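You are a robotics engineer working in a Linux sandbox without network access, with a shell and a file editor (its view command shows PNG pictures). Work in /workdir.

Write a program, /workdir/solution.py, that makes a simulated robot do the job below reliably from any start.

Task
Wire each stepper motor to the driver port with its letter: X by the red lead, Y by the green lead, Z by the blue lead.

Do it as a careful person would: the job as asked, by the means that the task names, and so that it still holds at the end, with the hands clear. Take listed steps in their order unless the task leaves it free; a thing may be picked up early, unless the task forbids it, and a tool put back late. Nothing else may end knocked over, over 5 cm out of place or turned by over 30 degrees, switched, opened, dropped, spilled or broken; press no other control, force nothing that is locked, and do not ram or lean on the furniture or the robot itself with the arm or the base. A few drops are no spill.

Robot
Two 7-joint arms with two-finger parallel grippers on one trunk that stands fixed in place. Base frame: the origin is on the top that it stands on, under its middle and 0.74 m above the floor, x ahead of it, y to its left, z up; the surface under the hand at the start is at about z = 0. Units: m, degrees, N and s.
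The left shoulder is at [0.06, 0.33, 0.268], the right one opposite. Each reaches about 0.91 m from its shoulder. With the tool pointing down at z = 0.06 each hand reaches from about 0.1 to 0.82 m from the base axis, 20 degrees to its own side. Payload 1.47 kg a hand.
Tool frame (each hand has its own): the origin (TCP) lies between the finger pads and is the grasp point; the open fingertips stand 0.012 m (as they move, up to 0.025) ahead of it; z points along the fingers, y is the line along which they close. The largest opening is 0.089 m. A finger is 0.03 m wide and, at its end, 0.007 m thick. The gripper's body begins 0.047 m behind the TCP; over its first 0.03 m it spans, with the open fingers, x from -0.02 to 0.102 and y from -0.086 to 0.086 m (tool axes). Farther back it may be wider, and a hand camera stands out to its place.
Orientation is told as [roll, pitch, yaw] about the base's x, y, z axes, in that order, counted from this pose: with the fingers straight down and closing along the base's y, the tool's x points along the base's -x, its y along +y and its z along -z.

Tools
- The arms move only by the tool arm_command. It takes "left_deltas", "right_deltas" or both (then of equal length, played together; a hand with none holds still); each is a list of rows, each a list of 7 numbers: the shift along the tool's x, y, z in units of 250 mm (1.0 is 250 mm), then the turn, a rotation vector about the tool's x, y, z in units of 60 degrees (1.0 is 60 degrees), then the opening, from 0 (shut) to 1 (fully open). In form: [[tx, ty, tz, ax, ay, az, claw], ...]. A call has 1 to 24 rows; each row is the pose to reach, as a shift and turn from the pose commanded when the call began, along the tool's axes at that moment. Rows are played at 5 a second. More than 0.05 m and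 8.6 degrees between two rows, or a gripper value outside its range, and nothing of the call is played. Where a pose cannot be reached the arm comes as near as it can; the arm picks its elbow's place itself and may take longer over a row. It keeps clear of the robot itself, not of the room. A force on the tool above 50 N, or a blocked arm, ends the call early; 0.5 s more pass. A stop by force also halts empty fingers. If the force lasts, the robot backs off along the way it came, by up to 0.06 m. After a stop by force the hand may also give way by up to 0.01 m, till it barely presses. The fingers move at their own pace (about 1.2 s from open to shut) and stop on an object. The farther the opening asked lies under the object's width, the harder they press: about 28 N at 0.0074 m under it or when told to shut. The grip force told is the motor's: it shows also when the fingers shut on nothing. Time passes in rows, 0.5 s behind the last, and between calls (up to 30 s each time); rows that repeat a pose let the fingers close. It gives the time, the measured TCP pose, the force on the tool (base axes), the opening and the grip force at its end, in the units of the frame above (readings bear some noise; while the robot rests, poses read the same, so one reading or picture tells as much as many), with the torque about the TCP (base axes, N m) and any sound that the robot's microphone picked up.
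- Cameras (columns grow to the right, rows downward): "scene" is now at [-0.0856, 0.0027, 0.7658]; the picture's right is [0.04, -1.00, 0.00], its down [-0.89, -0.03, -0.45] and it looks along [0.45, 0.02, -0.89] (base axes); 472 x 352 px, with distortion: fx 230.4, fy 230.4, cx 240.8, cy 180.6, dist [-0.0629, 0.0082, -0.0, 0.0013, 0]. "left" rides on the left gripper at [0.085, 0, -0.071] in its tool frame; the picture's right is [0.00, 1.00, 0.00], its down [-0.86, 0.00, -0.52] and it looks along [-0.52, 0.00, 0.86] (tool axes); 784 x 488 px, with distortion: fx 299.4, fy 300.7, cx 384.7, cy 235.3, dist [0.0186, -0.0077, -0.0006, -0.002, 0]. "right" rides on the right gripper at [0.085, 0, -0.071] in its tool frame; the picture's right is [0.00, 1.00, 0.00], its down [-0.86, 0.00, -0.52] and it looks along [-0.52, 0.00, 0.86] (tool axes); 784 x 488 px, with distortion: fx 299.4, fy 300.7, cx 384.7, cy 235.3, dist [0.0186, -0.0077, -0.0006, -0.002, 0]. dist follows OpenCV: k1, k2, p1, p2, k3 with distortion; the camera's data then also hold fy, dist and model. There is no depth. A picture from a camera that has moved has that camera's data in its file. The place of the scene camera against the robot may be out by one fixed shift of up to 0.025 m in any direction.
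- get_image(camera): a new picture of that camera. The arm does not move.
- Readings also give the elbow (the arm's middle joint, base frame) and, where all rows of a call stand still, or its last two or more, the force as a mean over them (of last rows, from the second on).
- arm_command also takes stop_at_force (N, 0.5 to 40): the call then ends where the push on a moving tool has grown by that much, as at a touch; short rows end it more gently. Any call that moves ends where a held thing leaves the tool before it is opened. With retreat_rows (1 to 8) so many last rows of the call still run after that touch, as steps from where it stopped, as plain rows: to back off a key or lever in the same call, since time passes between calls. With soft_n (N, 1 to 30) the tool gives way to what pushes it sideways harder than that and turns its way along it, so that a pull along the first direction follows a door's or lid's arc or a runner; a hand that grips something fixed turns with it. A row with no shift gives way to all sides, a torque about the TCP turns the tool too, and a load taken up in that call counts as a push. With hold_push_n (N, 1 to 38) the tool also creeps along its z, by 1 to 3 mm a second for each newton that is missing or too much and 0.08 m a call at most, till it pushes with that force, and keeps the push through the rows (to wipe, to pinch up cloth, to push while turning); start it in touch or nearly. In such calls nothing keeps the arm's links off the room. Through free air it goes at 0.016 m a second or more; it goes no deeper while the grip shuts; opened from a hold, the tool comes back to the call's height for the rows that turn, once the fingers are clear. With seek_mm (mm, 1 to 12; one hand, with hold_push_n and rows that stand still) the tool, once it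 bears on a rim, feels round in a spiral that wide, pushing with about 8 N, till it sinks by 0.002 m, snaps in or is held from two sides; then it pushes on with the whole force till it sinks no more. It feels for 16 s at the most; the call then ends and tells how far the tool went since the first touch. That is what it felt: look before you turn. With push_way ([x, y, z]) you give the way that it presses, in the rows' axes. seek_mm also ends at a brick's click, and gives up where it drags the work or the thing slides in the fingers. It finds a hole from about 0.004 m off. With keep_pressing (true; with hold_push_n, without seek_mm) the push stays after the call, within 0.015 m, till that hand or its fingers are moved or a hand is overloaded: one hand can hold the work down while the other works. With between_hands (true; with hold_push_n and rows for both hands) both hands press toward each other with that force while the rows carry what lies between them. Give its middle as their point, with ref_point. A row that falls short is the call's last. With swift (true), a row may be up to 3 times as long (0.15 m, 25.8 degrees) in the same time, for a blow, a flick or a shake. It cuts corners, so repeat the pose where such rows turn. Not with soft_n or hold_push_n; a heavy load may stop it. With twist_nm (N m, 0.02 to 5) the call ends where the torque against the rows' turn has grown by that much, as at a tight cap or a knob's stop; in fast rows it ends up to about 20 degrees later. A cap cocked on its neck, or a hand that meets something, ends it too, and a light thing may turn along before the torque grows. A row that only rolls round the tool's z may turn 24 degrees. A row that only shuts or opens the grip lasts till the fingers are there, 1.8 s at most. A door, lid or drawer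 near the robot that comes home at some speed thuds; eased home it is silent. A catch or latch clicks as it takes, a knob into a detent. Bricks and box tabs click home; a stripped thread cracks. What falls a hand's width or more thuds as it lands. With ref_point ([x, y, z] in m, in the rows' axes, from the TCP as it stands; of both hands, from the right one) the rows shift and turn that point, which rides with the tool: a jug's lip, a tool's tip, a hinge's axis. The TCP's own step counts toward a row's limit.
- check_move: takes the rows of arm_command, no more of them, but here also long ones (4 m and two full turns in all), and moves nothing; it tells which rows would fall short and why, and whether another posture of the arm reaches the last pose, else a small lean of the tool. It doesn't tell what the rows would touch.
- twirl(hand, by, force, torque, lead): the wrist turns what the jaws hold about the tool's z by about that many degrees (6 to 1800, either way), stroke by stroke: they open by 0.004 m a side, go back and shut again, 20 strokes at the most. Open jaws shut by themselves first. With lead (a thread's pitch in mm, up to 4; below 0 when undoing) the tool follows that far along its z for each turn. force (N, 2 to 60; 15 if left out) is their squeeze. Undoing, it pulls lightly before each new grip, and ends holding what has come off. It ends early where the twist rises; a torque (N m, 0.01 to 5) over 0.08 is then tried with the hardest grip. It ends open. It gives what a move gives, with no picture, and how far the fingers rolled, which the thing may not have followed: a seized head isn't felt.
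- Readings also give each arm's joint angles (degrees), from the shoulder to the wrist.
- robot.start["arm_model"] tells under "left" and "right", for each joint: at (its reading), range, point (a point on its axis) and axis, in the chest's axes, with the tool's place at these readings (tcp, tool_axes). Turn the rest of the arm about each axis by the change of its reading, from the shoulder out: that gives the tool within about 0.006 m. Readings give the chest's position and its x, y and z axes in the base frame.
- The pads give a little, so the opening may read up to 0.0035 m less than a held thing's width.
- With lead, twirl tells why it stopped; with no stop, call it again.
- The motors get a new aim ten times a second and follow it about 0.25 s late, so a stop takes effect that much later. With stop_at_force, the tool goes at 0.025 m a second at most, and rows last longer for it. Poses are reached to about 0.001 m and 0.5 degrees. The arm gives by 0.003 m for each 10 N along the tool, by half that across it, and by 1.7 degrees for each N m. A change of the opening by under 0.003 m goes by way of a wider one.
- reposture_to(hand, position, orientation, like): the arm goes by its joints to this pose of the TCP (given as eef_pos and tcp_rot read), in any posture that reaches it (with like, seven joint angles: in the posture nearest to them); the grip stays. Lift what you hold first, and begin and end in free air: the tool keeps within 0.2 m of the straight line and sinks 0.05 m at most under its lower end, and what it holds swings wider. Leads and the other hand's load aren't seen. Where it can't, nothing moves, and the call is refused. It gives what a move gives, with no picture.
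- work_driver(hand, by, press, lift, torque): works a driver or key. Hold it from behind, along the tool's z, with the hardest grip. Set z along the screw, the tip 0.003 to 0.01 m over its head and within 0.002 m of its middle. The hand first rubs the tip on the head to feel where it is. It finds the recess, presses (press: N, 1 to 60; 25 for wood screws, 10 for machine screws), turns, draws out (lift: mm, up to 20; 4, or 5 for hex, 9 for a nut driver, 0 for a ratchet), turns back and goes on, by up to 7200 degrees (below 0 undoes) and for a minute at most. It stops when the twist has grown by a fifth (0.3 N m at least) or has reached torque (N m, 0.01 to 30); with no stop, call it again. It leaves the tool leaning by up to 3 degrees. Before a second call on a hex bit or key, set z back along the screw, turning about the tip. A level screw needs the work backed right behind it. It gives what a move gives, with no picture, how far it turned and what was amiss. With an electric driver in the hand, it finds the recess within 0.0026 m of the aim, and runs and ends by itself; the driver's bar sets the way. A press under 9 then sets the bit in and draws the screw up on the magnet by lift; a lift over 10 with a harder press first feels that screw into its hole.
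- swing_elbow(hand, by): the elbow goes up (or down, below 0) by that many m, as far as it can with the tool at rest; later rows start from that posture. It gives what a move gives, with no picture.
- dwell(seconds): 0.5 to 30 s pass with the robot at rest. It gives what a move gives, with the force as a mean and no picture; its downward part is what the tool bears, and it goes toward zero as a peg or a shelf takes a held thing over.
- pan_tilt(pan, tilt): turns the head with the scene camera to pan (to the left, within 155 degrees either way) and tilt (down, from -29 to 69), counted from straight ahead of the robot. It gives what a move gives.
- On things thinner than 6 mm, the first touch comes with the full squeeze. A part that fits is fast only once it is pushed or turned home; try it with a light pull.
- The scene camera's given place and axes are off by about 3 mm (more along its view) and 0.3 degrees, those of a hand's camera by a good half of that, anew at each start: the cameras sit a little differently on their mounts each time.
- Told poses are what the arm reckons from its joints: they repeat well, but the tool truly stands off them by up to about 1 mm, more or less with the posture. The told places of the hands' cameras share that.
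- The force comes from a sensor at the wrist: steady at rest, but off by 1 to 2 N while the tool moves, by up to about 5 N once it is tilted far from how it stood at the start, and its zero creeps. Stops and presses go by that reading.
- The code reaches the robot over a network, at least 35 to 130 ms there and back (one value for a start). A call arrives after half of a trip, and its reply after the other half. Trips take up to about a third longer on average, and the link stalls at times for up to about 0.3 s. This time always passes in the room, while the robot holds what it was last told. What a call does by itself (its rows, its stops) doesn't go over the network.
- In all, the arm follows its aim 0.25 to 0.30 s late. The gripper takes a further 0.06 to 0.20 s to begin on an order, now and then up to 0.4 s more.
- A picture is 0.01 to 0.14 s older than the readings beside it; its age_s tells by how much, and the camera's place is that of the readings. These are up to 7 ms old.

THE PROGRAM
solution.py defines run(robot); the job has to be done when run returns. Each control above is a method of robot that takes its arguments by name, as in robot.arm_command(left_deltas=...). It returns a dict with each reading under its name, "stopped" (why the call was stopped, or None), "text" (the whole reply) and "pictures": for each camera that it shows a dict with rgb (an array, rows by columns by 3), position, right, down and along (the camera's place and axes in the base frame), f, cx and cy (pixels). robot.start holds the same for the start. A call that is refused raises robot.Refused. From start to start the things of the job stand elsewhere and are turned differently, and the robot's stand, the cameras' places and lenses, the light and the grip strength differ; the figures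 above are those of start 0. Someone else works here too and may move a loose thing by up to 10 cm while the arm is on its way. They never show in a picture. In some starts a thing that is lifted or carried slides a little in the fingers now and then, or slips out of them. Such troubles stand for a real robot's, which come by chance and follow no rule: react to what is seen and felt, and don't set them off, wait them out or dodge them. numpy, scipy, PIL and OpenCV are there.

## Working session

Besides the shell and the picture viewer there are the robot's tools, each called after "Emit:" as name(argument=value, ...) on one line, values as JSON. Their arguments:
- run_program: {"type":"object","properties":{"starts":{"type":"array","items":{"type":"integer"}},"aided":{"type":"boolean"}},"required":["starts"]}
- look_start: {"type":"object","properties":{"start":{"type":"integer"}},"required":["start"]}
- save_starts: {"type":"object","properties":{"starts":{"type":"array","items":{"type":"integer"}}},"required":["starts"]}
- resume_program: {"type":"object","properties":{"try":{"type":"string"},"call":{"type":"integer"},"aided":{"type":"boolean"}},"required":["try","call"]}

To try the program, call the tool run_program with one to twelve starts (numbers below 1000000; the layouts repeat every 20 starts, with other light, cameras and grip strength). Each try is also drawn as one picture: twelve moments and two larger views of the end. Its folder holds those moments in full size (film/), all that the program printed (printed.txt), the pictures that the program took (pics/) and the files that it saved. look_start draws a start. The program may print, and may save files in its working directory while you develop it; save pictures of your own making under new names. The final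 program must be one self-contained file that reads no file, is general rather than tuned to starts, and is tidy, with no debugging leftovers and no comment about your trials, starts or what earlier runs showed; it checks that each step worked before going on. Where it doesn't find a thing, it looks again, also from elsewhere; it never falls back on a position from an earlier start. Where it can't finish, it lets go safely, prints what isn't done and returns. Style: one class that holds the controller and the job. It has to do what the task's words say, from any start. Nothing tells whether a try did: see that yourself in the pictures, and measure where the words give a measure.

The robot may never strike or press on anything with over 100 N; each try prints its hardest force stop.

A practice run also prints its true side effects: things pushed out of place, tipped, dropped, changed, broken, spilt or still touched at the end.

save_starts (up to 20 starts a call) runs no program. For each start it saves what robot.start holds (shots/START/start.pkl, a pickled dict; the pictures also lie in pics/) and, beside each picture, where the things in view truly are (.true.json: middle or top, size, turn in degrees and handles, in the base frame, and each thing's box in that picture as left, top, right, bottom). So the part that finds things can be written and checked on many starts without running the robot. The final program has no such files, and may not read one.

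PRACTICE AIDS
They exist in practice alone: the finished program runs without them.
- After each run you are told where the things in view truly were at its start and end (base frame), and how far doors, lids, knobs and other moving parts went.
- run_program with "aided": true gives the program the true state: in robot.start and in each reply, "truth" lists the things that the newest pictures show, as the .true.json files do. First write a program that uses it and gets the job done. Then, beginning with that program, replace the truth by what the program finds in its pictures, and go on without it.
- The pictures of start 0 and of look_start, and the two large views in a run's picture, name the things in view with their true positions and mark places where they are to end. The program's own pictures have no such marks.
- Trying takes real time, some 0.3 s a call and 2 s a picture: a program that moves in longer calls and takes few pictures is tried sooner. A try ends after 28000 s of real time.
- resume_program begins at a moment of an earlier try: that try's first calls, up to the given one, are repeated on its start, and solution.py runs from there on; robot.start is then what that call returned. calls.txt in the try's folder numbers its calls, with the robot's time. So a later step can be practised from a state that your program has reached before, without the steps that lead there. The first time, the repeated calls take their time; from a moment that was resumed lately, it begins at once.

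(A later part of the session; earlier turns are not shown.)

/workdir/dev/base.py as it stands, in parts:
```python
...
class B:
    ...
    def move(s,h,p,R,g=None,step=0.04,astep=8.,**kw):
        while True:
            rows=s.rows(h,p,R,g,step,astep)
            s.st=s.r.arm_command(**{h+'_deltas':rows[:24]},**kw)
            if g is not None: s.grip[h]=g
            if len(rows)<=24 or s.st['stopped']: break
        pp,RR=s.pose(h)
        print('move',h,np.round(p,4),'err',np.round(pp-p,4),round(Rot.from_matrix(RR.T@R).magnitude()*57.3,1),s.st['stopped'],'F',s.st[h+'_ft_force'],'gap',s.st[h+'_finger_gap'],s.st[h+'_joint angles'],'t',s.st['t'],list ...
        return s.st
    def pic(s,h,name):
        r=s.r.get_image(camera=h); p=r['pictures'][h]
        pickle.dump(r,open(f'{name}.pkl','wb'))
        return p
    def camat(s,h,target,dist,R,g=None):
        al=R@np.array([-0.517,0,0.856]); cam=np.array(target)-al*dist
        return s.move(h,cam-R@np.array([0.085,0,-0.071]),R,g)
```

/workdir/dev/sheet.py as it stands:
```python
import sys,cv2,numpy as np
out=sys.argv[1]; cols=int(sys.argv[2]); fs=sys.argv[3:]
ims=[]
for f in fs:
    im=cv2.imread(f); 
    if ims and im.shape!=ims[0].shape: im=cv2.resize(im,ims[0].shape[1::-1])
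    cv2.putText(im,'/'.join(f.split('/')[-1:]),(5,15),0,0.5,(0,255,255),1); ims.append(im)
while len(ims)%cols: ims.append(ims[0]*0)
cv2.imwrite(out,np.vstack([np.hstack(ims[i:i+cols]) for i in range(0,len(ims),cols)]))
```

View /workdir/view/a.png

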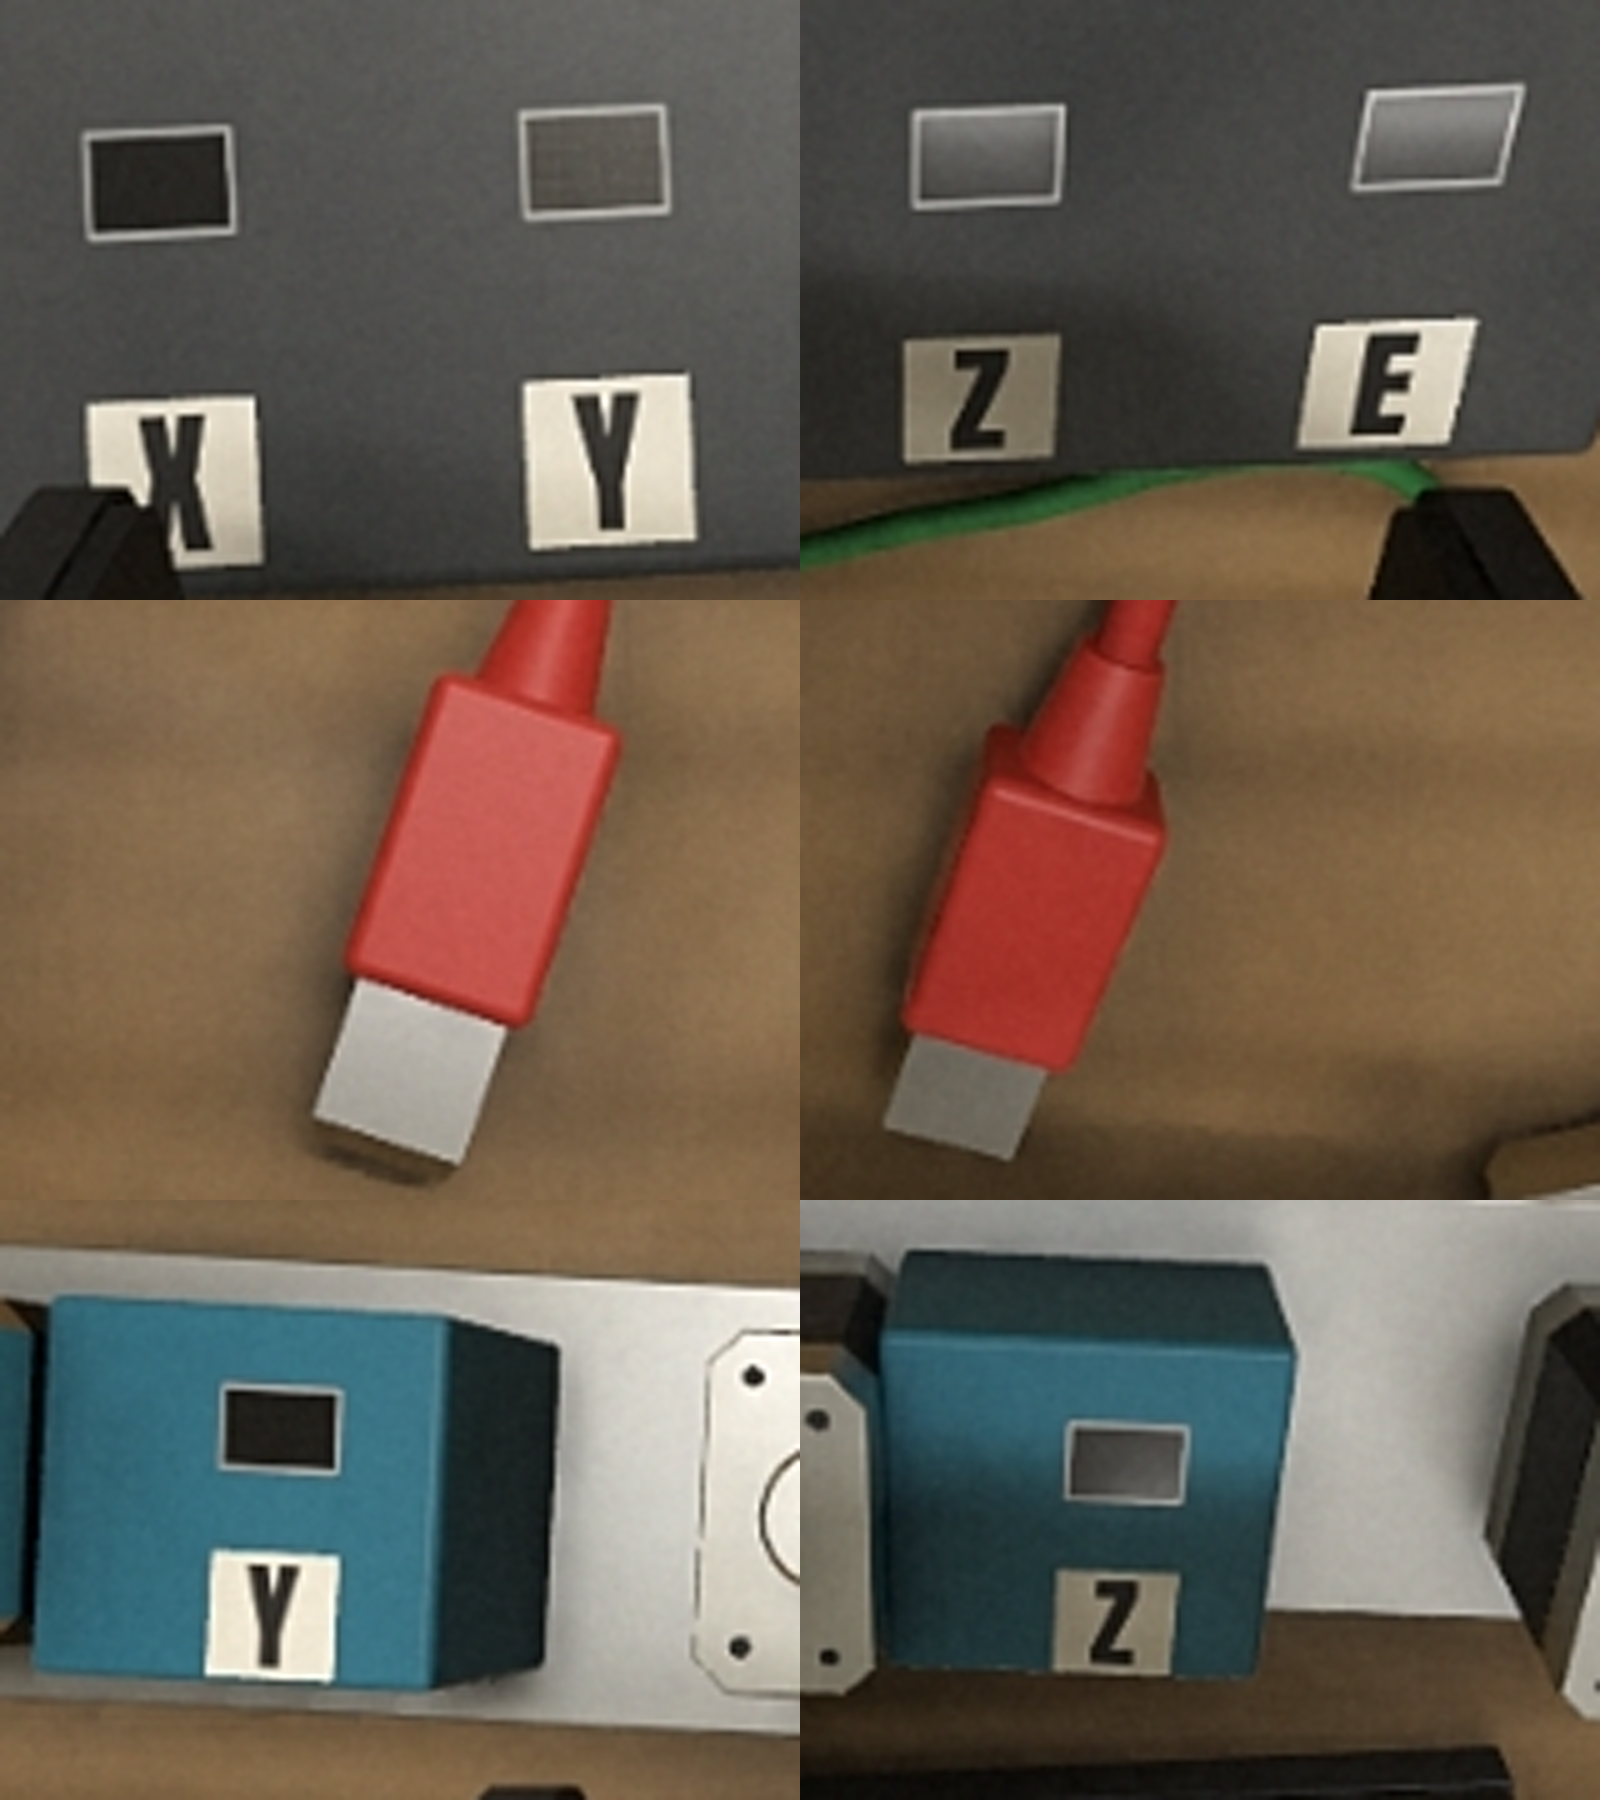

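```bash
cd /workdir; cat > dev/cam.py <<'E'
import numpy as np, cv2, pickle
class Cam:
    def __init__(s,p):
        s.p=np.array(p['position']); R=np.array([p['right'],p['down'],p['along']]).T
        u,_,vt=np.linalg.svd(R); s.R=u@vt
        s.K=np.array([[p['f'],0,p['cx']],[0,p['fy'],p['cy']],[0,0,1]]); s.d=np.array(p['dist'],float); s.rgb=p.get('rgb')
    def ray(s,uv):
        n=cv2.undistortPoints(np.array(uv,float).reshape(-1,1,2),s.K,s.d).reshape(-1,2)
        return np.c_[n,np.ones(len(n))]@s.R.T
    def hit(s,uv,z):
        r=s.ray(uv); return s.p+r*((z-s.p[2])/r[:,2])[:,None]
    def proj(s,P):
        q=(np.array(P,float).reshape(-1,3)-s.p)@s.R
        return cv2.projectPoints(q,np.zeros(3),np.zeros(3),s.K,s.d)[0].reshape(-1,2)
def load(f,h='right'): return Cam(pickle.load(open(f,'rb'))['pictures'][h])
def tri(obs):
    A=np.zeros((3,3));b=np.zeros(3)
    for c,uv in obs:
        r=c.ray(uv)[0]; r/=np.linalg.norm(r); M=np.eye(3)-np.outer(r,r); A+=M; b+=M@c.p
    return np.linalg.solve(A,b)
E
python3 - <<'E'
import sys; sys.path.insert(0,'dev')
from cam import *
np.set_printoptions(precision=4,suppress=True)
C=[load(f'runs/003_start3/a{i}.pkl') for i in range(7)]
def z(x,y,x0,y0,ox=0,oy=0): return [(x-ox+.5)/5-.5+x0,(y-oy+.5)/5-.5+y0]
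print('driver X port',C[1].hit([z(82,130,220,190),z(234,124,220,190),z(238,235,220,190),z(87,242,220,190)],0.034))
print('driver X dark',C[1].hit([z(90,137,220,190),z(226,132,220,190),z(230,228,220,190),z(93,233,220,190)],0.034))
print('driver Y port',C[1].hit([z(518,109,220,190),z(668,103,220,190),z(672,214,220,190),z(523,221,220,190)],0.034))
print('label Y',C[1].hit([z(523,381,220,190),z(689,374,220,190),z(697,540,220,190),z(530,549,220,190)],0.034))
print('plug top',C[6].hit([z(438,672,290,170,0,600),z(625,735,290,170,0,600),z(527,1033,290,170,0,600),z(343,972,290,170,0,600)],0.0125))
print('tip top',C[6].hit([z(358,978,290,170,0,600),z(507,1027,290,170,0,600),z(462,1164,290,170,0,600),z(313,1115,290,170,0,600)],0.0105))
print('tip tri',tri([(C[6],z(313,1115,290,170,0,600)),(C[5],z(884,1128,340,160,800,600))]),tri([(C[6],z(462,1164,290,170,0,600)),(C[5],z(1013,1160,340,160,800,600))]))
print('motor Z port', tri([(C[3],[394,226]),(C[4],[396,212.5]),(C[1],[430,2])]),tri([(C[3],[391,262]),(C[4],[393,244]),(C[1],[429,48])]))
for zz in (0.046,0.048):
  print(C[3].hit([z(220,1383,130,170,0,1200),z(344,1388,130,170,0,1200),z(340,1476,130,170,0,1200),z(217,1470,130,170,0,1200)],zz))
  print(C[3].hit([z(210,1550,130,170,0,1200),z(341,1555,130,170,0,1200),z(336,1682,130,170,0,1200),z(204,1676,130,170,0,1200)],zz))
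  print(C[3].hit([z(50,1294,130,170,0,1200),z(450,1314,130,170,0,1200),z(438,1692,130,170,0,1200),z(32,1672,130,170,0,1200)],zz))
  print(C[3].hit([[185,215],[394,226],[598,236]],zz))
print('post',C[0].hit([[330,65],[292,30],[374,20]],0.0), C[3].hit([[245,38]],0))
print('table edge',C[0].hit([[400,452]],0))
E
cat > dev/kin.py <<'E'
import numpy as np,pickle
from scipy.spatial.transform import Rotation as Rot
R0=np.diag([-1.,1.,-1.])
def rpy(r,p,y): return Rot.from_euler('xyz',[r,p,y],degrees=True).as_matrix()@R0
class Arm:
    def __init__(s,m):
        s.at=np.array(m['at']); s.pt=np.array(m['point'])+[0,0,.268]; s.ax=np.array(m['axis']); s.ax/=np.linalg.norm(s.ax,axis=1)[:,None]
        s.tcp=np.array(m['tcp'])+[0,0,.268]; s.R=np.array(m['tool_axes']).T; s.rng=np.array(m['range'])
    def fk(s,q):
        R=np.eye(3); t=np.zeros(3); P=[];A=[]
        for i in range(7):
            P.append(R@s.pt[i]+t); A.append(R@s.ax[i])
            Q=Rot.from_rotvec(s.ax[i]*np.radians(q[i]-s.at[i])).as_matrix()
            t=t+R@(s.pt[i]-Q@s.pt[i]); R=R@Q
        return R@s.tcp+t,R@s.R,np.array(P),np.array(A)
    def ik(s,p,R,q,n=60):
        q=np.array(q,float)
        for _ in range(n):
            p1,R1,P,A=s.fk(q); e=np.r_[p-p1,0.3*Rot.from_matrix(R@R1.T).as_rotvec()]
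            if np.linalg.norm(e)<1e-4: break
            J=np.vstack([np.cross(A,p1-P).T,0.3*A.T])
            dq=J.T@np.linalg.solve(J@J.T+1e-4*np.eye(6),e); dq*=min(1,0.3/np.abs(dq).max())
            q=np.clip(q+np.degrees(dq),s.rng[:,0],s.rng[:,1])
        return q,np.linalg.norm(e)
E
python3 - <<'E'
import sys; sys.path.insert(0,'dev')
from kin import *
np.set_printoptions(precision=2,suppress=True,linewidth=150)
d=pickle.load(open('shots/0/start.pkl','rb'))
for h in ('right','left'):
    a=Arm(d['arm_model'][h])
    for x,y,z in [(.21,-.04,.07),(.21,.1,.07),(.21,.23,.07),(.31,0,.055),(.31,.12,.055)]:
        for th in (60,75):
            q=a.at
            for k in range(1,21):
                p=a.tcp+(np.array([x,y,z])-a.tcp)*k/20
                q,e=a.ik(p,rpy(0,th*k/20,0),q)
            P=a.fk(q)[2]
            print(h,(x,y,z),th,np.round(q),round(e,4),P[3],P[5])
E
```

```text
driver X port [[0.2869 0.0079 0.034 ]
 [0.2863 0.0228 0.034 ]
 [0.2973 0.0232 0.034 ]
 [0.2979 0.0084 0.034 ]]
driver X dark [[0.2876 0.0087 0.034 ]
 [0.2871 0.022  0.034 ]
 [0.2966 0.0224 0.034 ]
 [0.2971 0.009  0.034 ]]
driver Y port [[0.2849 0.0509 0.034 ]
 [0.2843 0.0657 0.034 ]
 [0.2952 0.0661 0.034 ]
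 [0.2959 0.0513 0.034 ]]
label Y [[0.3117 0.0513 0.034 ]
 [0.3111 0.0678 0.034 ]
 [0.3275 0.0685 0.034 ]
 [0.3283 0.052  0.034 ]]
plug top [[ 0.3628 -0.1021  0.0125]
 [ 0.3675 -0.0878  0.0125]
 [ 0.3902 -0.0952  0.0125]
 [ 0.3856 -0.1093  0.0125]]
tip top [[ 0.3862 -0.1083  0.0105]
 [ 0.3899 -0.0967  0.0105]
 [ 0.4006 -0.1002  0.0105]
 [ 0.3968 -0.1118  0.0105]]
tip tri [ 0.3968 -0.1116  0.0104] [ 0.4007 -0.1     0.0099]
motor Z port [0.1868 0.1034 0.0399] [0.2089 0.102  0.0407]
[[ 0.1756 -0.0277  0.046 ]
 [ 0.1761 -0.0131  0.046 ]
 [ 0.1865 -0.0136  0.046 ]
 [ 0.1859 -0.028   0.046 ]]
[[ 0.1954 -0.0289  0.046 ]
 [ 0.1959 -0.0135  0.046 ]
 [ 0.211  -0.014   0.046 ]
 [ 0.2103 -0.0295  0.046 ]]
[[ 0.1651 -0.0476  0.046 ]
 [ 0.1672 -0.0006  0.046 ]
 [ 0.2122 -0.002   0.046 ]
 [ 0.2098 -0.0497  0.046 ]]
[[ 0.1807 -0.021   0.046 ]
 [ 0.1869  0.1034  0.046 ]
 [ 0.1926  0.2256  0.046 ]]
[[ 0.1757 -0.0263  0.048 ]
 [ 0.1763 -0.0119  0.048 ]
 [ 0.1866 -0.0124  0.048 ]
 [ 0.1859 -0.0266  0.048 ]]
[[ 0.1953 -0.0275  0.048 ]
 [ 0.1959 -0.0122  0.048 ]
 [ 0.2108 -0.0128  0.048 ]
 [ 0.2101 -0.0281  0.048 ]]
[[ 0.1654 -0.046   0.048 ]
 [ 0.1675  0.0004  0.048 ]
 [ 0.2119 -0.0009  0.048 ]
 [ 0.2097 -0.048   0.048 ]]
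[[ 0.1809 -0.0197  0.048 ]
 [ 0.1869  0.1033  0.048 ]
 [ 0.1926  0.2242  0.048 ]]
post [[ 0.0466 -0.0045  0.    ]
 [ 0.0058 -0.0493  0.    ]
 [-0.0063  0.0481  0.    ]] [[ 0.0462 -0.0065  0.    ]]
table edge [[0.506  0.0789 0.    ]]
right (0.21, -0.04, 0.07) 60 [  48.   27.   -9.  122.   36.   88. -163.] 0.0 [ 0.19 -0.2   0.51] [ 0.39 -0.06  0.26]
right (0.21, -0.04, 0.07) 75 [  44.   39.   -9.  112.   38.  102. -166.] 0.0 [ 0.23 -0.18  0.46] [ 0.43 -0.06  0.21]
right (0.21, 0.1, 0.07) 60 [  51.   40.   -1.   99.   42.   90. -150.] 0.0 [ 0.21 -0.15  0.46] [0.39 0.06 0.25]
right (0.21, 0.1, 0.07) 75 [  47.   51.   -0.   89.   46.  103. -151.] 0.0 [ 0.24 -0.14  0.41] [0.43 0.06 0.2 ]
right (0.21, 0.23, 0.07) 60 [  53.   61.    6.   64.   42.   95. -134.] 0.0 [ 0.22 -0.1   0.37] [0.4  0.18 0.24]
right (0.21, 0.23, 0.07) 75 [  50.   74.    8.   48.   49.  108. -131.] 0.0 [ 0.24 -0.1   0.3 ] [0.44 0.17 0.18]
right (0.31, 0, 0.055) 60 [  41.   44.   -8.   95.   34.   98. -160.] 0.0 [ 0.25 -0.18  0.44] [ 0.49 -0.03  0.24]
right (0.31, 0, 0.055) 75 [  37.   56.   -6.   82.   37.  113. -160.] 0.0 [ 0.28 -0.17  0.39] [ 0.53 -0.03  0.19]
right (0.31, 0.12, 0.055) 60 [  44.   58.   -1.   70.   38.  101. -147.] 0.0 [ 0.26 -0.14  0.38] [0.49 0.08 0.23]
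right (0.31, 0.12, 0.055) 75 [  40.   72.    2.   52.   44.  117. -142.] 0.0001 [ 0.29 -0.14  0.31] [0.53 0.07 0.18]
left (0.21, -0.04, 0.07) 60 [ 174.  -56. -121.  113.    1.   74. -124.] 0.0 [0.32 0.31 0.41] [0.4  0.02 0.23]
left (0.21, -0.04, 0.07) 75 [ 175.  -68. -123.  104.    4.   84. -125.] 0.0001 [0.34 0.31 0.35] [0.44 0.02 0.18]
left (0.21, 0.1, 0.07) 60 [ 148.  -48. -115.  131.   -5.   77. -132.] 0.0 [0.28 0.41 0.45] [0.4  0.16 0.24]
left (0.21, 0.1, 0.07) 75 [ 153.  -59. -122.  122.   -3.   87. -132.] 0.0 [0.32 0.41 0.39] [0.44 0.16 0.18]
left (0.21, 0.23, 0.07) 60 [ 121.  -47. -109.  140.  -17.   85. -138.] 0.0 [0.22 0.5  0.46] [0.4  0.28 0.24]
left (0.21, 0.23, 0.07) 75 [ 131.  -56. -121.  131.  -14.   95. -138.] 0.0 [0.26 0.49 0.41] [0.43 0.28 0.19]
left (0.31, 0, 0.055) 60 [ 171.  -64. -123.   97.   -8.   88. -127.] 0.0 [0.34 0.33 0.37] [0.5  0.06 0.22]
left (0.31, 0, 0.055) 75 [ 174.  -74. -125.   85.   -2.  100. -127.] 0.0 [0.35 0.32 0.32] [0.54 0.06 0.16]
left (0.31, 0.12, 0.055) 60 [ 152.  -58. -121.  111.  -13.   89. -133.] 0.0 [0.31 0.41 0.4 ] [0.5  0.18 0.22]
left (0.31, 0.12, 0.055) 75 [ 157.  -68. -125.  100.   -8.  102. -133.] 0.0 [0.34 0.4  0.35] [0.53 0.18 0.17]
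```

```bash
cd /workdir; cat dev/base.py > solution.py; cat >> solution.py <<'E'
def run(robot):
    b=B(robot)
    b.move('left',[0.40,0.30,0.25],rpy(0,0,0))
    for g in (1.0,0.4,0.28,0.17,0.0):
        b.move('right',[0.44,-0.22,0.06],rpy(0,0,0),g)
        robot.dwell(seconds=1)
        b.move('right',[0.44,-0.22,0.032],rpy(0,0,0),g)
        r=b.move('right',[0.44,-0.22,0.0],rpy(0,0,0),g,step=0.0015,stop_at_force=3)
        print(r['text'] if g==1 else '')
        b.st=robot.dwell(seconds=0.5); print('  after',b.st['right_eef_pos'],b.st['right_ft_force'])
    for pit in (-20,-30):
        b.move('right',[0.44,-0.22,0.06],rpy(0,pit,0),0.17)
        b.move('right',[0.44,-0.22,0.04],rpy(0,pit,0),0.17)
        r=b.move('right',[0.44,-0.22,0.01],rpy(0,pit,0),0.17,step=0.0015,stop_at_force=3)
        print(r['right_moment'])
    b.move('right',[0.42,-0.08,0.2],rpy(0,0,0),0.2)
    b.pic('right','g0')
    R=rpy(0,0,-90)
    R=Rot.from_euler('x',-59,degrees=True).as_matrix()@R
    print(R, R@np.array([-0.517,0,0.856]))
    for R in (Rot.from_euler('x',-59,degrees=True).as_matrix()@rpy(0,0,-90),):
        b.camat('left',[0.40,-0.08,0.27],0.3,R); b.pic('left','g1')
        b.move('right',[0.42,-0.08,0.2],rpy(0,0,-90),0.2); b.pic('left','g2')
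        b.move('right',[0.42,-0.08,0.2],rpy(0,0,-90),0.5); robot.dwell(seconds=1); b.pic('left','g3'); b.pic('right','g4')
E
```

```text
(no output)
```

Emit:
run_program(starts=[3])

```text
start 3: the program ran to its end; ended at 57 s after 42 calls; force stops 0; side effects: none; picture: runs/004_start3/film.png
truly, at the start (base frame, m): red motor lead middle [0.256, -0.129, 0.003]; red plug middle [0.383, -0.1, 0.007], turned -108.0 degrees; red plug middle [0.367, -0.149, 0.007], turned -108.0 degrees; green motor lead middle [0.396, 0.091, 0.003]; green plug middle [0.456, -0.021, 0.007], turned -164.0 degrees; green plug middle [0.406, -0.036, 0.007], turned -164.0 degrees; blue motor lead middle [0.333, 0.349, 0.003]; blue plug middle [0.455, 0.313, 0.007], turned -118.0 degrees; blue plug middle [0.43, 0.267, 0.007], turned -118.0 degrees; stepper driver unit middle [0.297, 0.081, 0.017], turned 93.0 degrees; motor test rig middle [0.194, 0.076, 0.036], turned 87.0 degrees; dry box hood middle [0.235, -0.41, 0.1], turned 165.0 degrees
truly, at the end (base frame, m): red motor lead middle [0.256, -0.129, 0.003]; red plug middle [0.383, -0.1, 0.007], turned -108.0 degrees; red plug middle [0.367, -0.149, 0.007], turned -108.0 degrees; green motor lead middle [0.396, 0.091, 0.003]; green plug middle [0.456, -0.021, 0.007], turned -164.0 degrees; green plug middle [0.406, -0.036, 0.007], turned -164.0 degrees; blue motor lead middle [0.333, 0.349, 0.003]; blue plug middle [0.455, 0.313, 0.007], turned -118.0 degrees; blue plug middle [0.43, 0.267, 0.007], turned -118.0 degrees; stepper driver unit middle [0.297, 0.081, 0.017], turned 93.0 degrees; motor test rig middle [0.194, 0.076, 0.036], turned 87.0 degrees; humidity gauge middle [0.42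, -0.415, 0.01], turned 90.0 degrees; dry box hood middle [0.235, -0.41, 0.1], turned 165.0 degrees
7 []
move right [ 0.44 -0.22  0.  ] err [-0.0007  0.0002  0.0245] 0.2 stopped in row 8 (right hand): the force on the tool changed by as much as was asked; the commanded pose now lies on the row's line, as far along as the tool got F [0.0, 0.1, 0.0] gap 0.0 [25.7, 10.1, -9.0, 144.6, 3.7, 25.5, -166.7] t 35.8 []

  after [0.4394, -0.2198, 0.0245] [-0.2, 0.1, 0.4]
move right [ 0.44 -0.22  0.06] err [0.0003 0.0006 0.0005] 0.6 None F [-0.3, -0.4, 0.5] gap 0.0148 [30.0, 0.0, -19.5, 156.5, -47.6, 5.2, -122.2] t 38.1 []
move right [ 0.44 -0.22  0.04] err [-0.0004 -0.0001 -0.0004] 0.2 None F [-0.5, -0.2, 0.1] gap 0.0148 [30.3, 5.4, -21.6, 154.7, -56.5, 1.4, -114.6] t 38.9 []
move right [ 0.44 -0.22  0.01] err [-0.0008 -0.0001  0.0188] 0.2 stopped in row 9 (right hand): the force on the tool changed by as much as was asked; the commanded pose now lies on the row's line, as far along as the tool got F [-0.7, -0.4, 1.3] gap 0.0148 [32.6, 8.5, -24.9, 153.0, -64.3, -0.7, -107.1] t 41.4 []
[0.05, -0.05, 0.01]
move right [ 0.44 -0.22  0.06] err [ 0.     -0.0006  0.0007] 0.5 None F [-1.3, 0.0, -0.1] gap 0.0148 [40.6, 2.8, -32.1, 149.1, -115.3, 2.9, -56.9] t 42.4 []
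move right [ 0.44 -0.22  0.04] err [ 0.0008  0.0006 -0.0007] 0.4 None F [-0.4, 0.6, -0.2] gap 0.0148 [42.2, 8.8, -31.1, 144.9, -130.0, 2.3, -37.6] t 43.2 []
move right [ 0.44 -0.22  0.01] err [-0.0006 -0.0002  0.0193] 0.1 stopped in row 9 (right hand): the force on the tool changed by as much as was asked; the commanded pose now lies on the row's line, as far along as the tool got F [-0.9, -0.3, 1.6] gap 0.0148 [38.3, 10.4, -25.7, 144.2, -136.9, 3.8, -29.4] t 45.5 []
[-0.03, -0.03, -0.02]
move right [ 0.42 -0.08  0.2 ] err [ 0.0001  0.0007 -0.0003] 0.2 None F [0.0, -0.1, -0.1] gap 0.0181 [86.4, -6.2, -50.4, 126.2, -5.4, 58.1, -141.0] t 47.9 []
[[-2.22044605e-16  1.00000000e+00  0.00000000e+00]
 [ 5.15038075e-01  1.14361426e-16 -8.57167301e-01]
 [-8.57167301e-01 -1.90329375e-16 -5.15038075e-01]] [ 1.14797061e-16 -1.00000989e+00  2.28290234e-03]
move left [0.4    0.1154 0.3056] err [-0.0004  0.0428 -0.0127] 24.6 None F [0.2, -0.3, 0.1] gap 0.0888 [106.2, -115.8, -54.8, 145.0, -69.2, 84.3, -175.4] t 50.9 []
move right [ 0.42 -0.08  0.2 ] err [-0.0001  0.     -0.0001] 0.1 None F [-0.3, 0.0, 0.2] gap 0.0181 [76.3, -5.5, -40.7, 126.4, -4.1, 57.8, -52.0] t 53.9 []
move right [ 0.42 -0.08  0.2 ] err [-0.0001  0.     -0.0001] 0.1 None F [-0.1, -0.1, 0.3] gap 0.044 [76.4, -5.5, -40.7, 126.4, -4.1, 57.8, -52.1] t 55.3 []
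```

```bash
cd /workdir; cut -c1-250 runs/004_start3/printed.txt | sed 's/stopped in row.*tool got/STOP/' | grep -v "^left\|^chest\|^head" | head -40; ls runs/004_start3/pics; python3 dev/sheet.py view/a.png 2 $(ls runs/004_start3/pics/0[3-9]*.png)
```

```text
move left [0.4  0.3  0.25] err [ 0.      0.0005 -0.0007] 0.1 None F [0.0, 0.3, -0.1] gap 0.0888 [44.7, -31.8, -33.6, 137.5, -17.8, 70.8, -158.7] t 1.0 []
move right [ 0.44 -0.22  0.06] err [ 0.0004 -0.0006  0.0004] 0.1 None F [-0.3, 0.0, 0.1] gap 0.0888 [29.0, 4.1, -12.8, 144.0, 1.8, 32.1, -165.4] t 3.4 []
move right [ 0.44  -0.22   0.032] err [ 0.0002  0.0007 -0.0005] 0.1 None F [-0.4, 0.2, 0.3] gap 0.0888 [28.6, 9.1, -11.8, 144.4, 4.1, 26.9, -166.8] t 5.8 []
move right [ 0.44 -0.22  0.  ] err [-0.0002  0.0002  0.0123] 0.0 STOP F [0.4, 0.2, 0.3] gap 
t: 9.4
right_eef_pos: [0.4398, -0.2198, 0.0123]
right_tcp_rot: [0.0, 0.0, 0.0]
right_ft_force: [0.4, 0.2, 0.3]
right_moment: [-0.02, 0.02, 0.02]
right_finger_gap: 0.0888
right_grip_force: 0.3
right_joint angles: [27.8, 12.4, -10.8, 144.5, 5.9, 23.3, -168.1]
right_elbow: [0.165, -0.2859, 0.5431]
right joints allow a turn about the tool's z of: [360.0, -10.0]
STOP
  after [0.4397, -0.2199, 0.0123] [0.2, 0.1, 0.4]
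move right [ 0.44 -0.22  0.06] err [-0.0006 -0.0007 -0.0001] 0.4 None F [0.3, 0.2, 0.3] gap 0.0448 [28.2, 3.8, -11.9, 144.6, 1.4, 31.3, -164.8] t 11.4 []
move right [ 0.44  -0.22   0.032] err [0.0004 0.0013 0.0003] 0.2 None F [-0.1, 0.0, 0.1] gap 0.0359 [27.8, 9.0, -11.0, 144.2, 3.8, 27.2, -166.4] t 13.8 []
move right [ 0.44 -0.22  0.  ] err [0.0001 0.0006 0.0245] 0.1 STOP F [0.1, 0.1, 0.4] gap 0.03

  after [0.4401, -0.2195, 0.0245] [0.0, 0.0, 0.5]
move right [ 0.44 -0.22  0.06] err [-0.0003 -0.0002 -0.0002] 0.1 None F [0.3, -0.1, 0.1] gap 0.0248 [27.5, 4.1, -11.3, 144.0, 1.6, 32.1, -165.0] t 18.1 []
move right [ 0.44  -0.22   0.032] err [ 0.0008 -0.0001  0.0005] 0.2 None F [-0.2, 0.2, -0.2] gap 0.0248 [27.1, 8.9, -10.5, 144.4, 3.5, 27.0, -166.7] t 20.5 []
move right [ 0.44 -0.22  0.  ] err [0.0004 0.0001 0.0253] 0.2 STOP F [0.3, 0.0, 0.4] gap 0.02

  after [0.4403, -0.2199, 0.0253] [-0.2, 0.2, 0.8]
move right [ 0.44 -0.22  0.06] err [ 0.0001 -0.0001  0.0005] 0.2 None F [-0.5, -0.2, -0.1] gap 0.0148 [27.0, 4.0, -10.7, 144.2, 1.4, 31.9, -165.1] t 24.8 []
move right [ 0.44  -0.22   0.032] err [-0.0004 -0.0002 -0.001 ] 0.3 None F [-0.2, 0.0, 0.2] gap 0.0148 [26.5, 9.0, -10.0, 144.5, 3.5, 26.8, -166.1] t 27.1 []
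move right [ 0.44 -0.22  0.  ] err [-0.0002 -0.0002  0.0252] 0.3 STOP F [-0.1, -0.3, 0.6] gap

  after [0.4399, -0.2202, 0.0252] [-0.1, -0.2, 0.5]
move right [ 0.44 -0.22  0.06] err [ 0.0006 -0.0001 -0.0003] 0.2 None F [-0.2, -0.2, 0.0] gap 0.0 [26.4, 4.2, -10.1, 144.0, 1.4, 32.0, -165.1] t 31.4 []
move right [ 0.44  -0.22   0.032] err [ 0.     -0.0001 -0.0001] 0.3 None F [0.2, 0.2, 0.0] gap 0.0 [25.9, 8.9, -9.4, 144.4, 3.2, 27.0, -166.5] t 33.7 []
move right [ 0.44 -0.22  0.  ] err [-0.0007  0.0002  0.0245] 0.2 STOP F [0.0, 0.1, 0.0] gap 0

  after [0.4394, -0.2198, 0.0245] [-0.2, 0.1, 0.4]
move right [ 0.44 -0.22  0.06] err [0.0003 0.0006 0.0005] 0.6 None F [-0.3, -0.4, 0.5] gap 0.0148 [30.0, 0.0, -19.5, 156.5, -47.6, 5.2, -122.2] t 38.1 []
move right [ 0.44 -0.22  0.04] err [-0.0004 -0.0001 -0.0004] 0.2 None F [-0.5, -0.2, 0.1] gap 0.0148 [30.3, 5.4, -21.6, 154.7, -56.5, 1.4, -114.6] t 38.9 []
move right [ 0.44 -0.22  0.01] err [-0.0008 -0.0001  0.0188] 0.2 STOP F [-0.7, -0.4, 1.3] gap
[0.05, -0.05, 0.01]
000_left.json
000_left.png
000_right.json
000_right.png
000_scene.json
000_scene.png
042_right.json
042_right.png
044_left.json
044_left.png
047_left.json
047_left.png
050_left.json
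050_left.png
051_right.json
051_right.png
```

View /workdir/view/a.png

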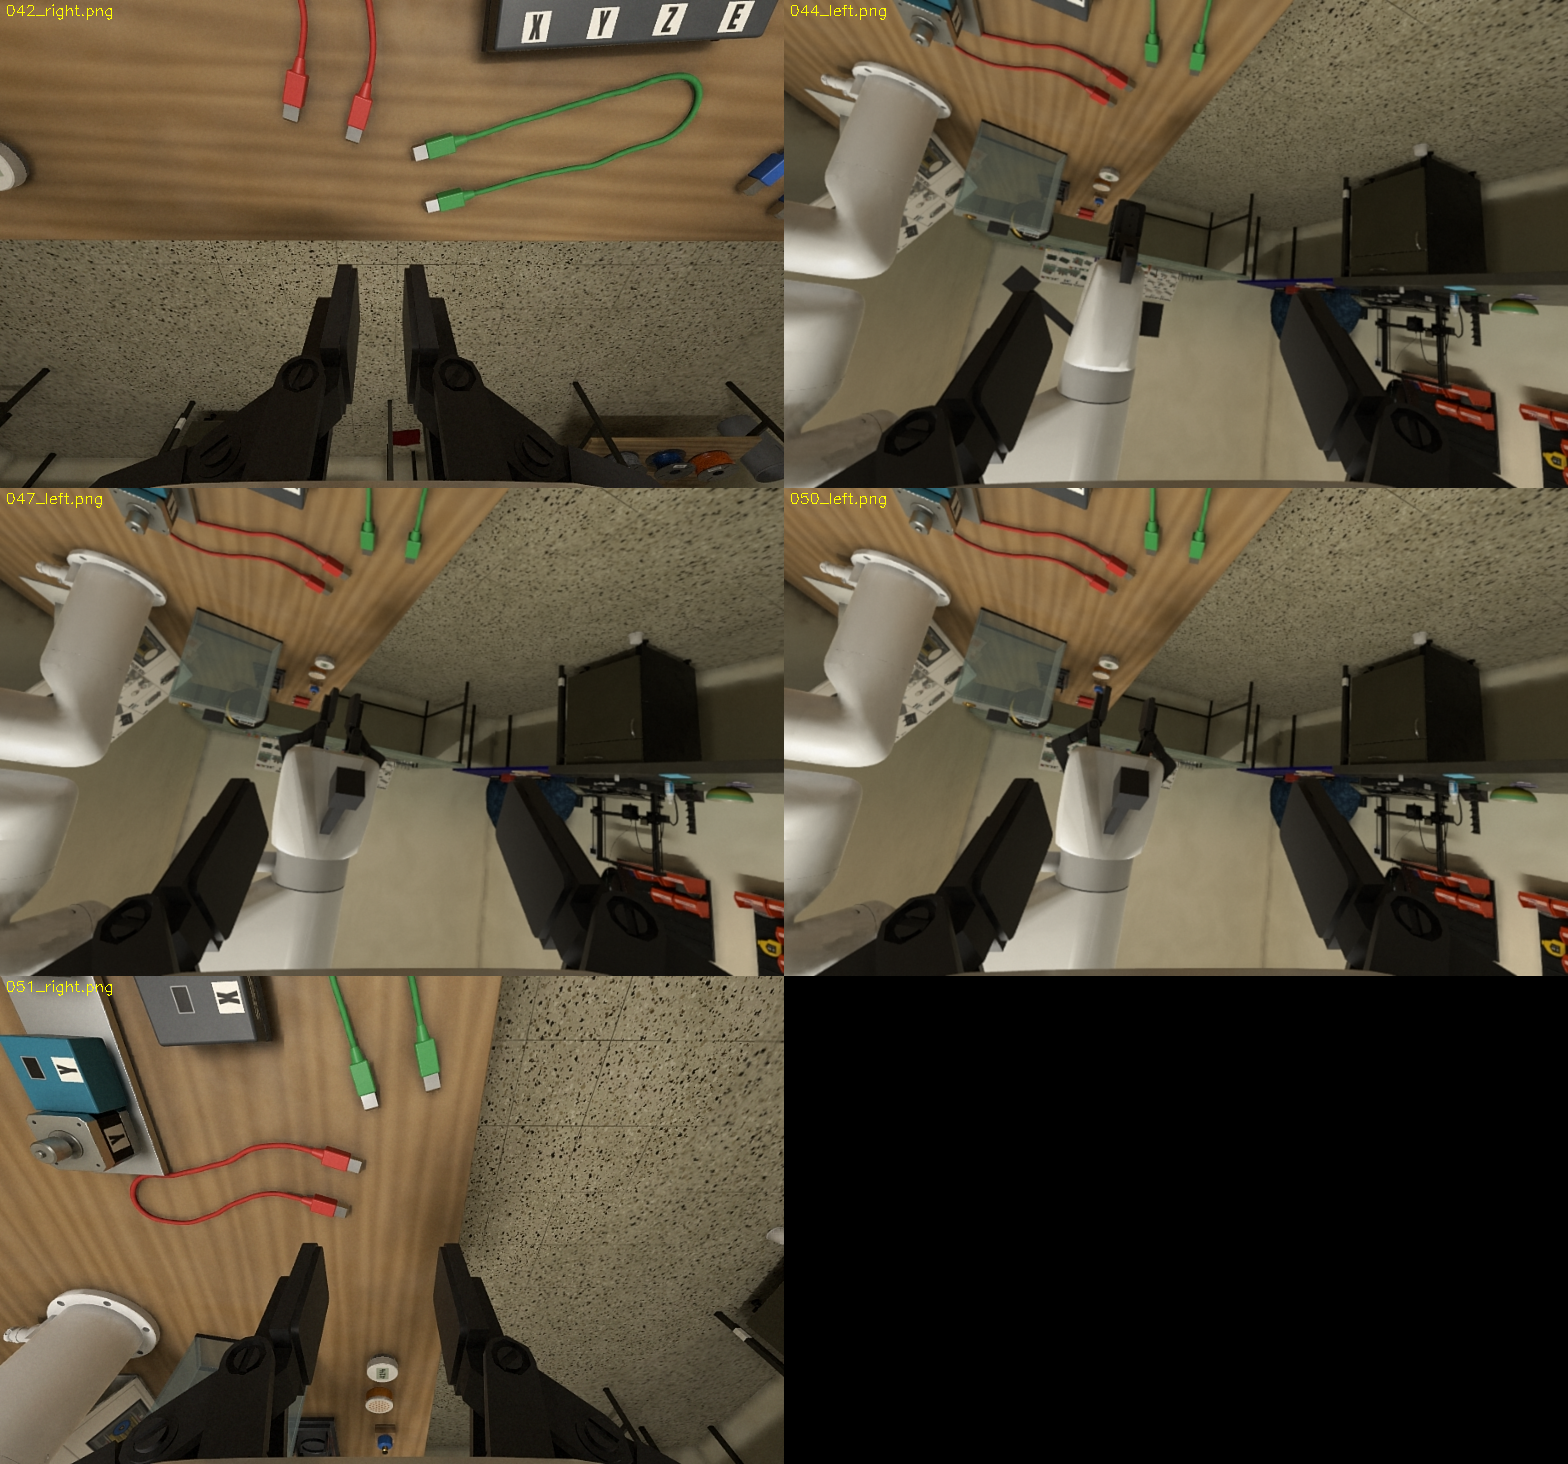

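```bash
cd /workdir; sed -i "s/s.st\['stopped'\],'F'/(s.st['stopped'] or '')[:60],'F'/" dev/base.py; cat dev/base.py > solution.py; cat >> solution.py <<'E'
def run(robot):
    b=B(robot)
    b.move('left',[0.36,0.40,0.22],rpy(0,25,-70))
    front=np.array([0.3882,-0.1023,0]); hd=np.radians(-18); u=np.array([np.cos(hd),np.sin(hd),0])
    R=rpy(0,-10,-18); p=front-0.0207*u+[0,0,0.028]
    b.move('right',p+[0,0,0.04],R,0.36); b.pic('right','p0')
    b.move('right',p,R,0.36,step=0.004,stop_at_force=4); b.pic('right','p1')
    b.move('right',p,R,0.0); b.pic('right','p2'); print(b.st['right_grip_force'])
    b.move('right',p+[0,0,0.1],R,0.0,step=0.02); b.pic('right','p3'); b.pic('scene','s3')
    port=np.array([0.1929,0.2295,0.040]); yaw=-3
    R=rpy(0,80,yaw); v=np.array([np.cos(np.radians(yaw)),np.sin(np.radians(yaw)),0])
    q=port+0.0214*v+[0,0,0.0207]
    b.move('left',[0.30,0.45,0.25],rpy(0,0,-70))
    b.move('right',[0.36,0.0,0.18],R,0.0,step=0.02); b.pic('right','p4'); b.pic('scene','s4')
    b.move('right',q+[0,0,0.06],R,0.0,step=0.02); b.pic('right','p5'); b.pic('scene','s5')
    b.move('right',q+[0,0,0.016],R,0.0,step=0.01); b.pic('right','p6');b.pic('left','l6')
    b.move('right',q+[0,0,-0.003],R,0.0,step=0.002,stop_at_force=10); b.pic('right','p7'); b.pic('left','l7')
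    print(b.st['text'])
E
```

```text
(no output)
```

Emit:
run_program(starts=[3], aided=true)

```text
start 3: the program ran to its end; ended at 23 s after 23 calls; force stops 0; side effects: mt red a is still touched; picture: runs/005_start3/film.png
truly, at the start (base frame, m): red motor lead middle [0.256, -0.129, 0.003]; red plug middle [0.383, -0.1, 0.007], turned -108.0 degrees; red plug middle [0.367, -0.149, 0.007], turned -108.0 degrees; green motor lead middle [0.396, 0.091, 0.003]; green plug middle [0.456, -0.021, 0.007], turned -164.0 degrees; green plug middle [0.406, -0.036, 0.007], turned -164.0 degrees; blue motor lead middle [0.333, 0.349, 0.003]; blue plug middle [0.455, 0.313, 0.007], turned -118.0 degrees; blue plug middle [0.43, 0.267, 0.007], turned -118.0 degrees; stepper driver unit middle [0.297, 0.081, 0.017], turned 93.0 degrees; motor test rig middle [0.194, 0.076, 0.036], turned 87.0 degrees; dry box hood middle [0.235, -0.41, 0.1], turned 165.0 degrees
truly, at the end (base frame, m): red motor lead middle [0.204, 0.092, 0.086]; red plug middle [0.194, 0.229, 0.05], turned -93.0 degrees; red plug middle [0.312, -0.033, 0.015], turned -169.0 degrees; green motor lead middle [0.396, 0.091, 0.003]; green plug middle [0.456, -0.021, 0.007], turned -164.0 degrees; green plug middle [0.406, -0.036, 0.007], turned -164.0 degrees; blue motor lead middle [0.333, 0.349, 0.003]; blue plug middle [0.455, 0.313, 0.007], turned -118.0 degrees; blue plug middle [0.43, 0.267, 0.007], turned -118.0 degrees; motor test rig middle [0.194, 0.076, 0.036], turned 87.0 degrees; stepper driver unit middle [0.297, 0.081, 0.017], turned 93.0 degrees
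 F [0.5, -0.2, -0.2] gap 0.0888 [117.8, -104.2, -46.7, 131.6, -68.2, 155.4, -175.6] t 2.6 []
move right [ 0.3685 -0.0959  0.068 ] err [-0.0005 -0.0001  0.    ] 0.1  F [-0.3, 0.2, 0.1] gap 0.0318 [34.4, -0.8, 4.9, 149.9, -18.9, 26.6, -106.0] t 4.7 []
move right [ 0.3685 -0.0959  0.028 ] err [ 0.0006  0.0002 -0.0002] 0.0  F [-0.3, -0.2, 0.1] gap 0.0318 [34.2, 7.0, 3.5, 149.7, -26.8, 19.5, -99.3] t 7.6 []
move right [ 0.3685 -0.0959  0.028 ] err [ 0.0006  0.0001 -0.0002] 0.1  F [-0.1, 0.3, 0.2] gap 0.0148 [34.2, 7.0, 3.5, 149.7, -26.8, 19.5, -99.3] t 9.1 []
27.8
move right [ 0.3685 -0.0959  0.128 ] err [-0.0006  0.0001  0.0002] 0.1  F [-0.1, 0.1, -0.3] gap 0.0148 [35.0, -10.2, 5.6, 147.6, -12.3, 38.0, -112.0] t 10.9 []
move left [0.3  0.45 0.25] err [ 0.0548 -0.0488 -0.0259] 22.4  F [0.5, 0.1, 0.0] gap 0.0888 [117.5, -106.2, -44.2, 132.0, -67.0, 156.5, -175.3] t 11.9 []
move right [0.36 0.   0.18] err [0.0006 0.0004 0.0003] 0.3  F [1.2, 0.1, -0.1] gap 0.0148 [23.5, 53.5, 6.5, 69.0, 37.1, 127.1, -143.8] t 14.9 []
move right [0.2143 0.2284 0.1207] err [-0.0007 -0.0004 -0.0004] 0.3  F [1.0, 0.3, 0.1] gap 0.0148 [44.3, 68.7, 15.9, 55.2, 48.5, 107.1, -128.2] t 18.4 []
move right [0.2143 0.2284 0.0767] err [-0.0006 -0.0002  0.0003] 0.5  F [0.7, 0.3, -0.1] gap 0.0148 [44.8, 74.2, 15.9, 51.9, 47.2, 105.7, -129.6] t 20.1 []
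move right [0.2143 0.2284 0.0577] err [ 0.0005 -0.0005  0.0077] 0.2 stopped in row 9 (right hand): the force on the tool changed F [0.7, -0.1, 0.0] gap 0.0148 [44.8, 76.6, 16.2, 49.5, 46.6, 106.1, -129.8] t 22.7 []
t: 22.7
left_eef_pos: [0.3549, 0.4013, 0.224]
left_tcp_rot: [0.1, 22.2, -68.4]
left_ft_force: [0.4, 0.2, -0.1]
left_moment: [-0.01, 0.05, 0.04]
left_finger_gap: 0.0888
left_grip_force: 0.1
left_joint angles: [117.4, -106.2, -44.2, 132.1, -67.0, 156.5, -175.5]
left_elbow: [0.2268, 0.5719, 0.2221]
right_eef_pos: [0.2148, 0.2279, 0.0654]
right_tcp_rot: [-1.0, 80.1, -4.1]
right_ft_force: [0.7, -0.1, 0.0]
right_moment: [-0.04, -0.05, 0.06]
right_finger_gap: 0.0148
right_grip_force: 27.9
right_joint angles: [44.8, 76.6, 16.2, 49.5, 46.6, 106.1, -129.8]
right_elbow: [0.2599, -0.1101, 0.2871]
right joints allow a turn about the tool's z of: [310.0, -50.0]
chest position: [0.0001, -0.0001, 0.268]
chest axes: [[1.0, 0.0, 0.0], [0.0, 1.0, 0.0], [0.0, 0.0, 1.0]]
head pan, tilt: [8.8, 61.6]
stopped in row 9 (right hand): the force on the tool changed by as much as was asked; the commanded pose now lies on the row's line, as far along as the tool got
```

```bash
cd /workdir; ls runs/005_start3/pics/*.png | xargs -n1 basename | tr '\n' ' '; python3 dev/sheet.py view/a.png 2 $(ls runs/005_start3/pics/*.png | grep -v "000_\|scene" | sed -n '2,3p;4p;6,10p')
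```

```text
000_left.png 000_right.png 000_scene.png 003_right.png 006_right.png 008_right.png 010_right.png 011_scene.png 014_right.png 015_scene.png 017_right.png 018_scene.png 020_right.png 021_left.png 023_right.png 024_left.png 
```

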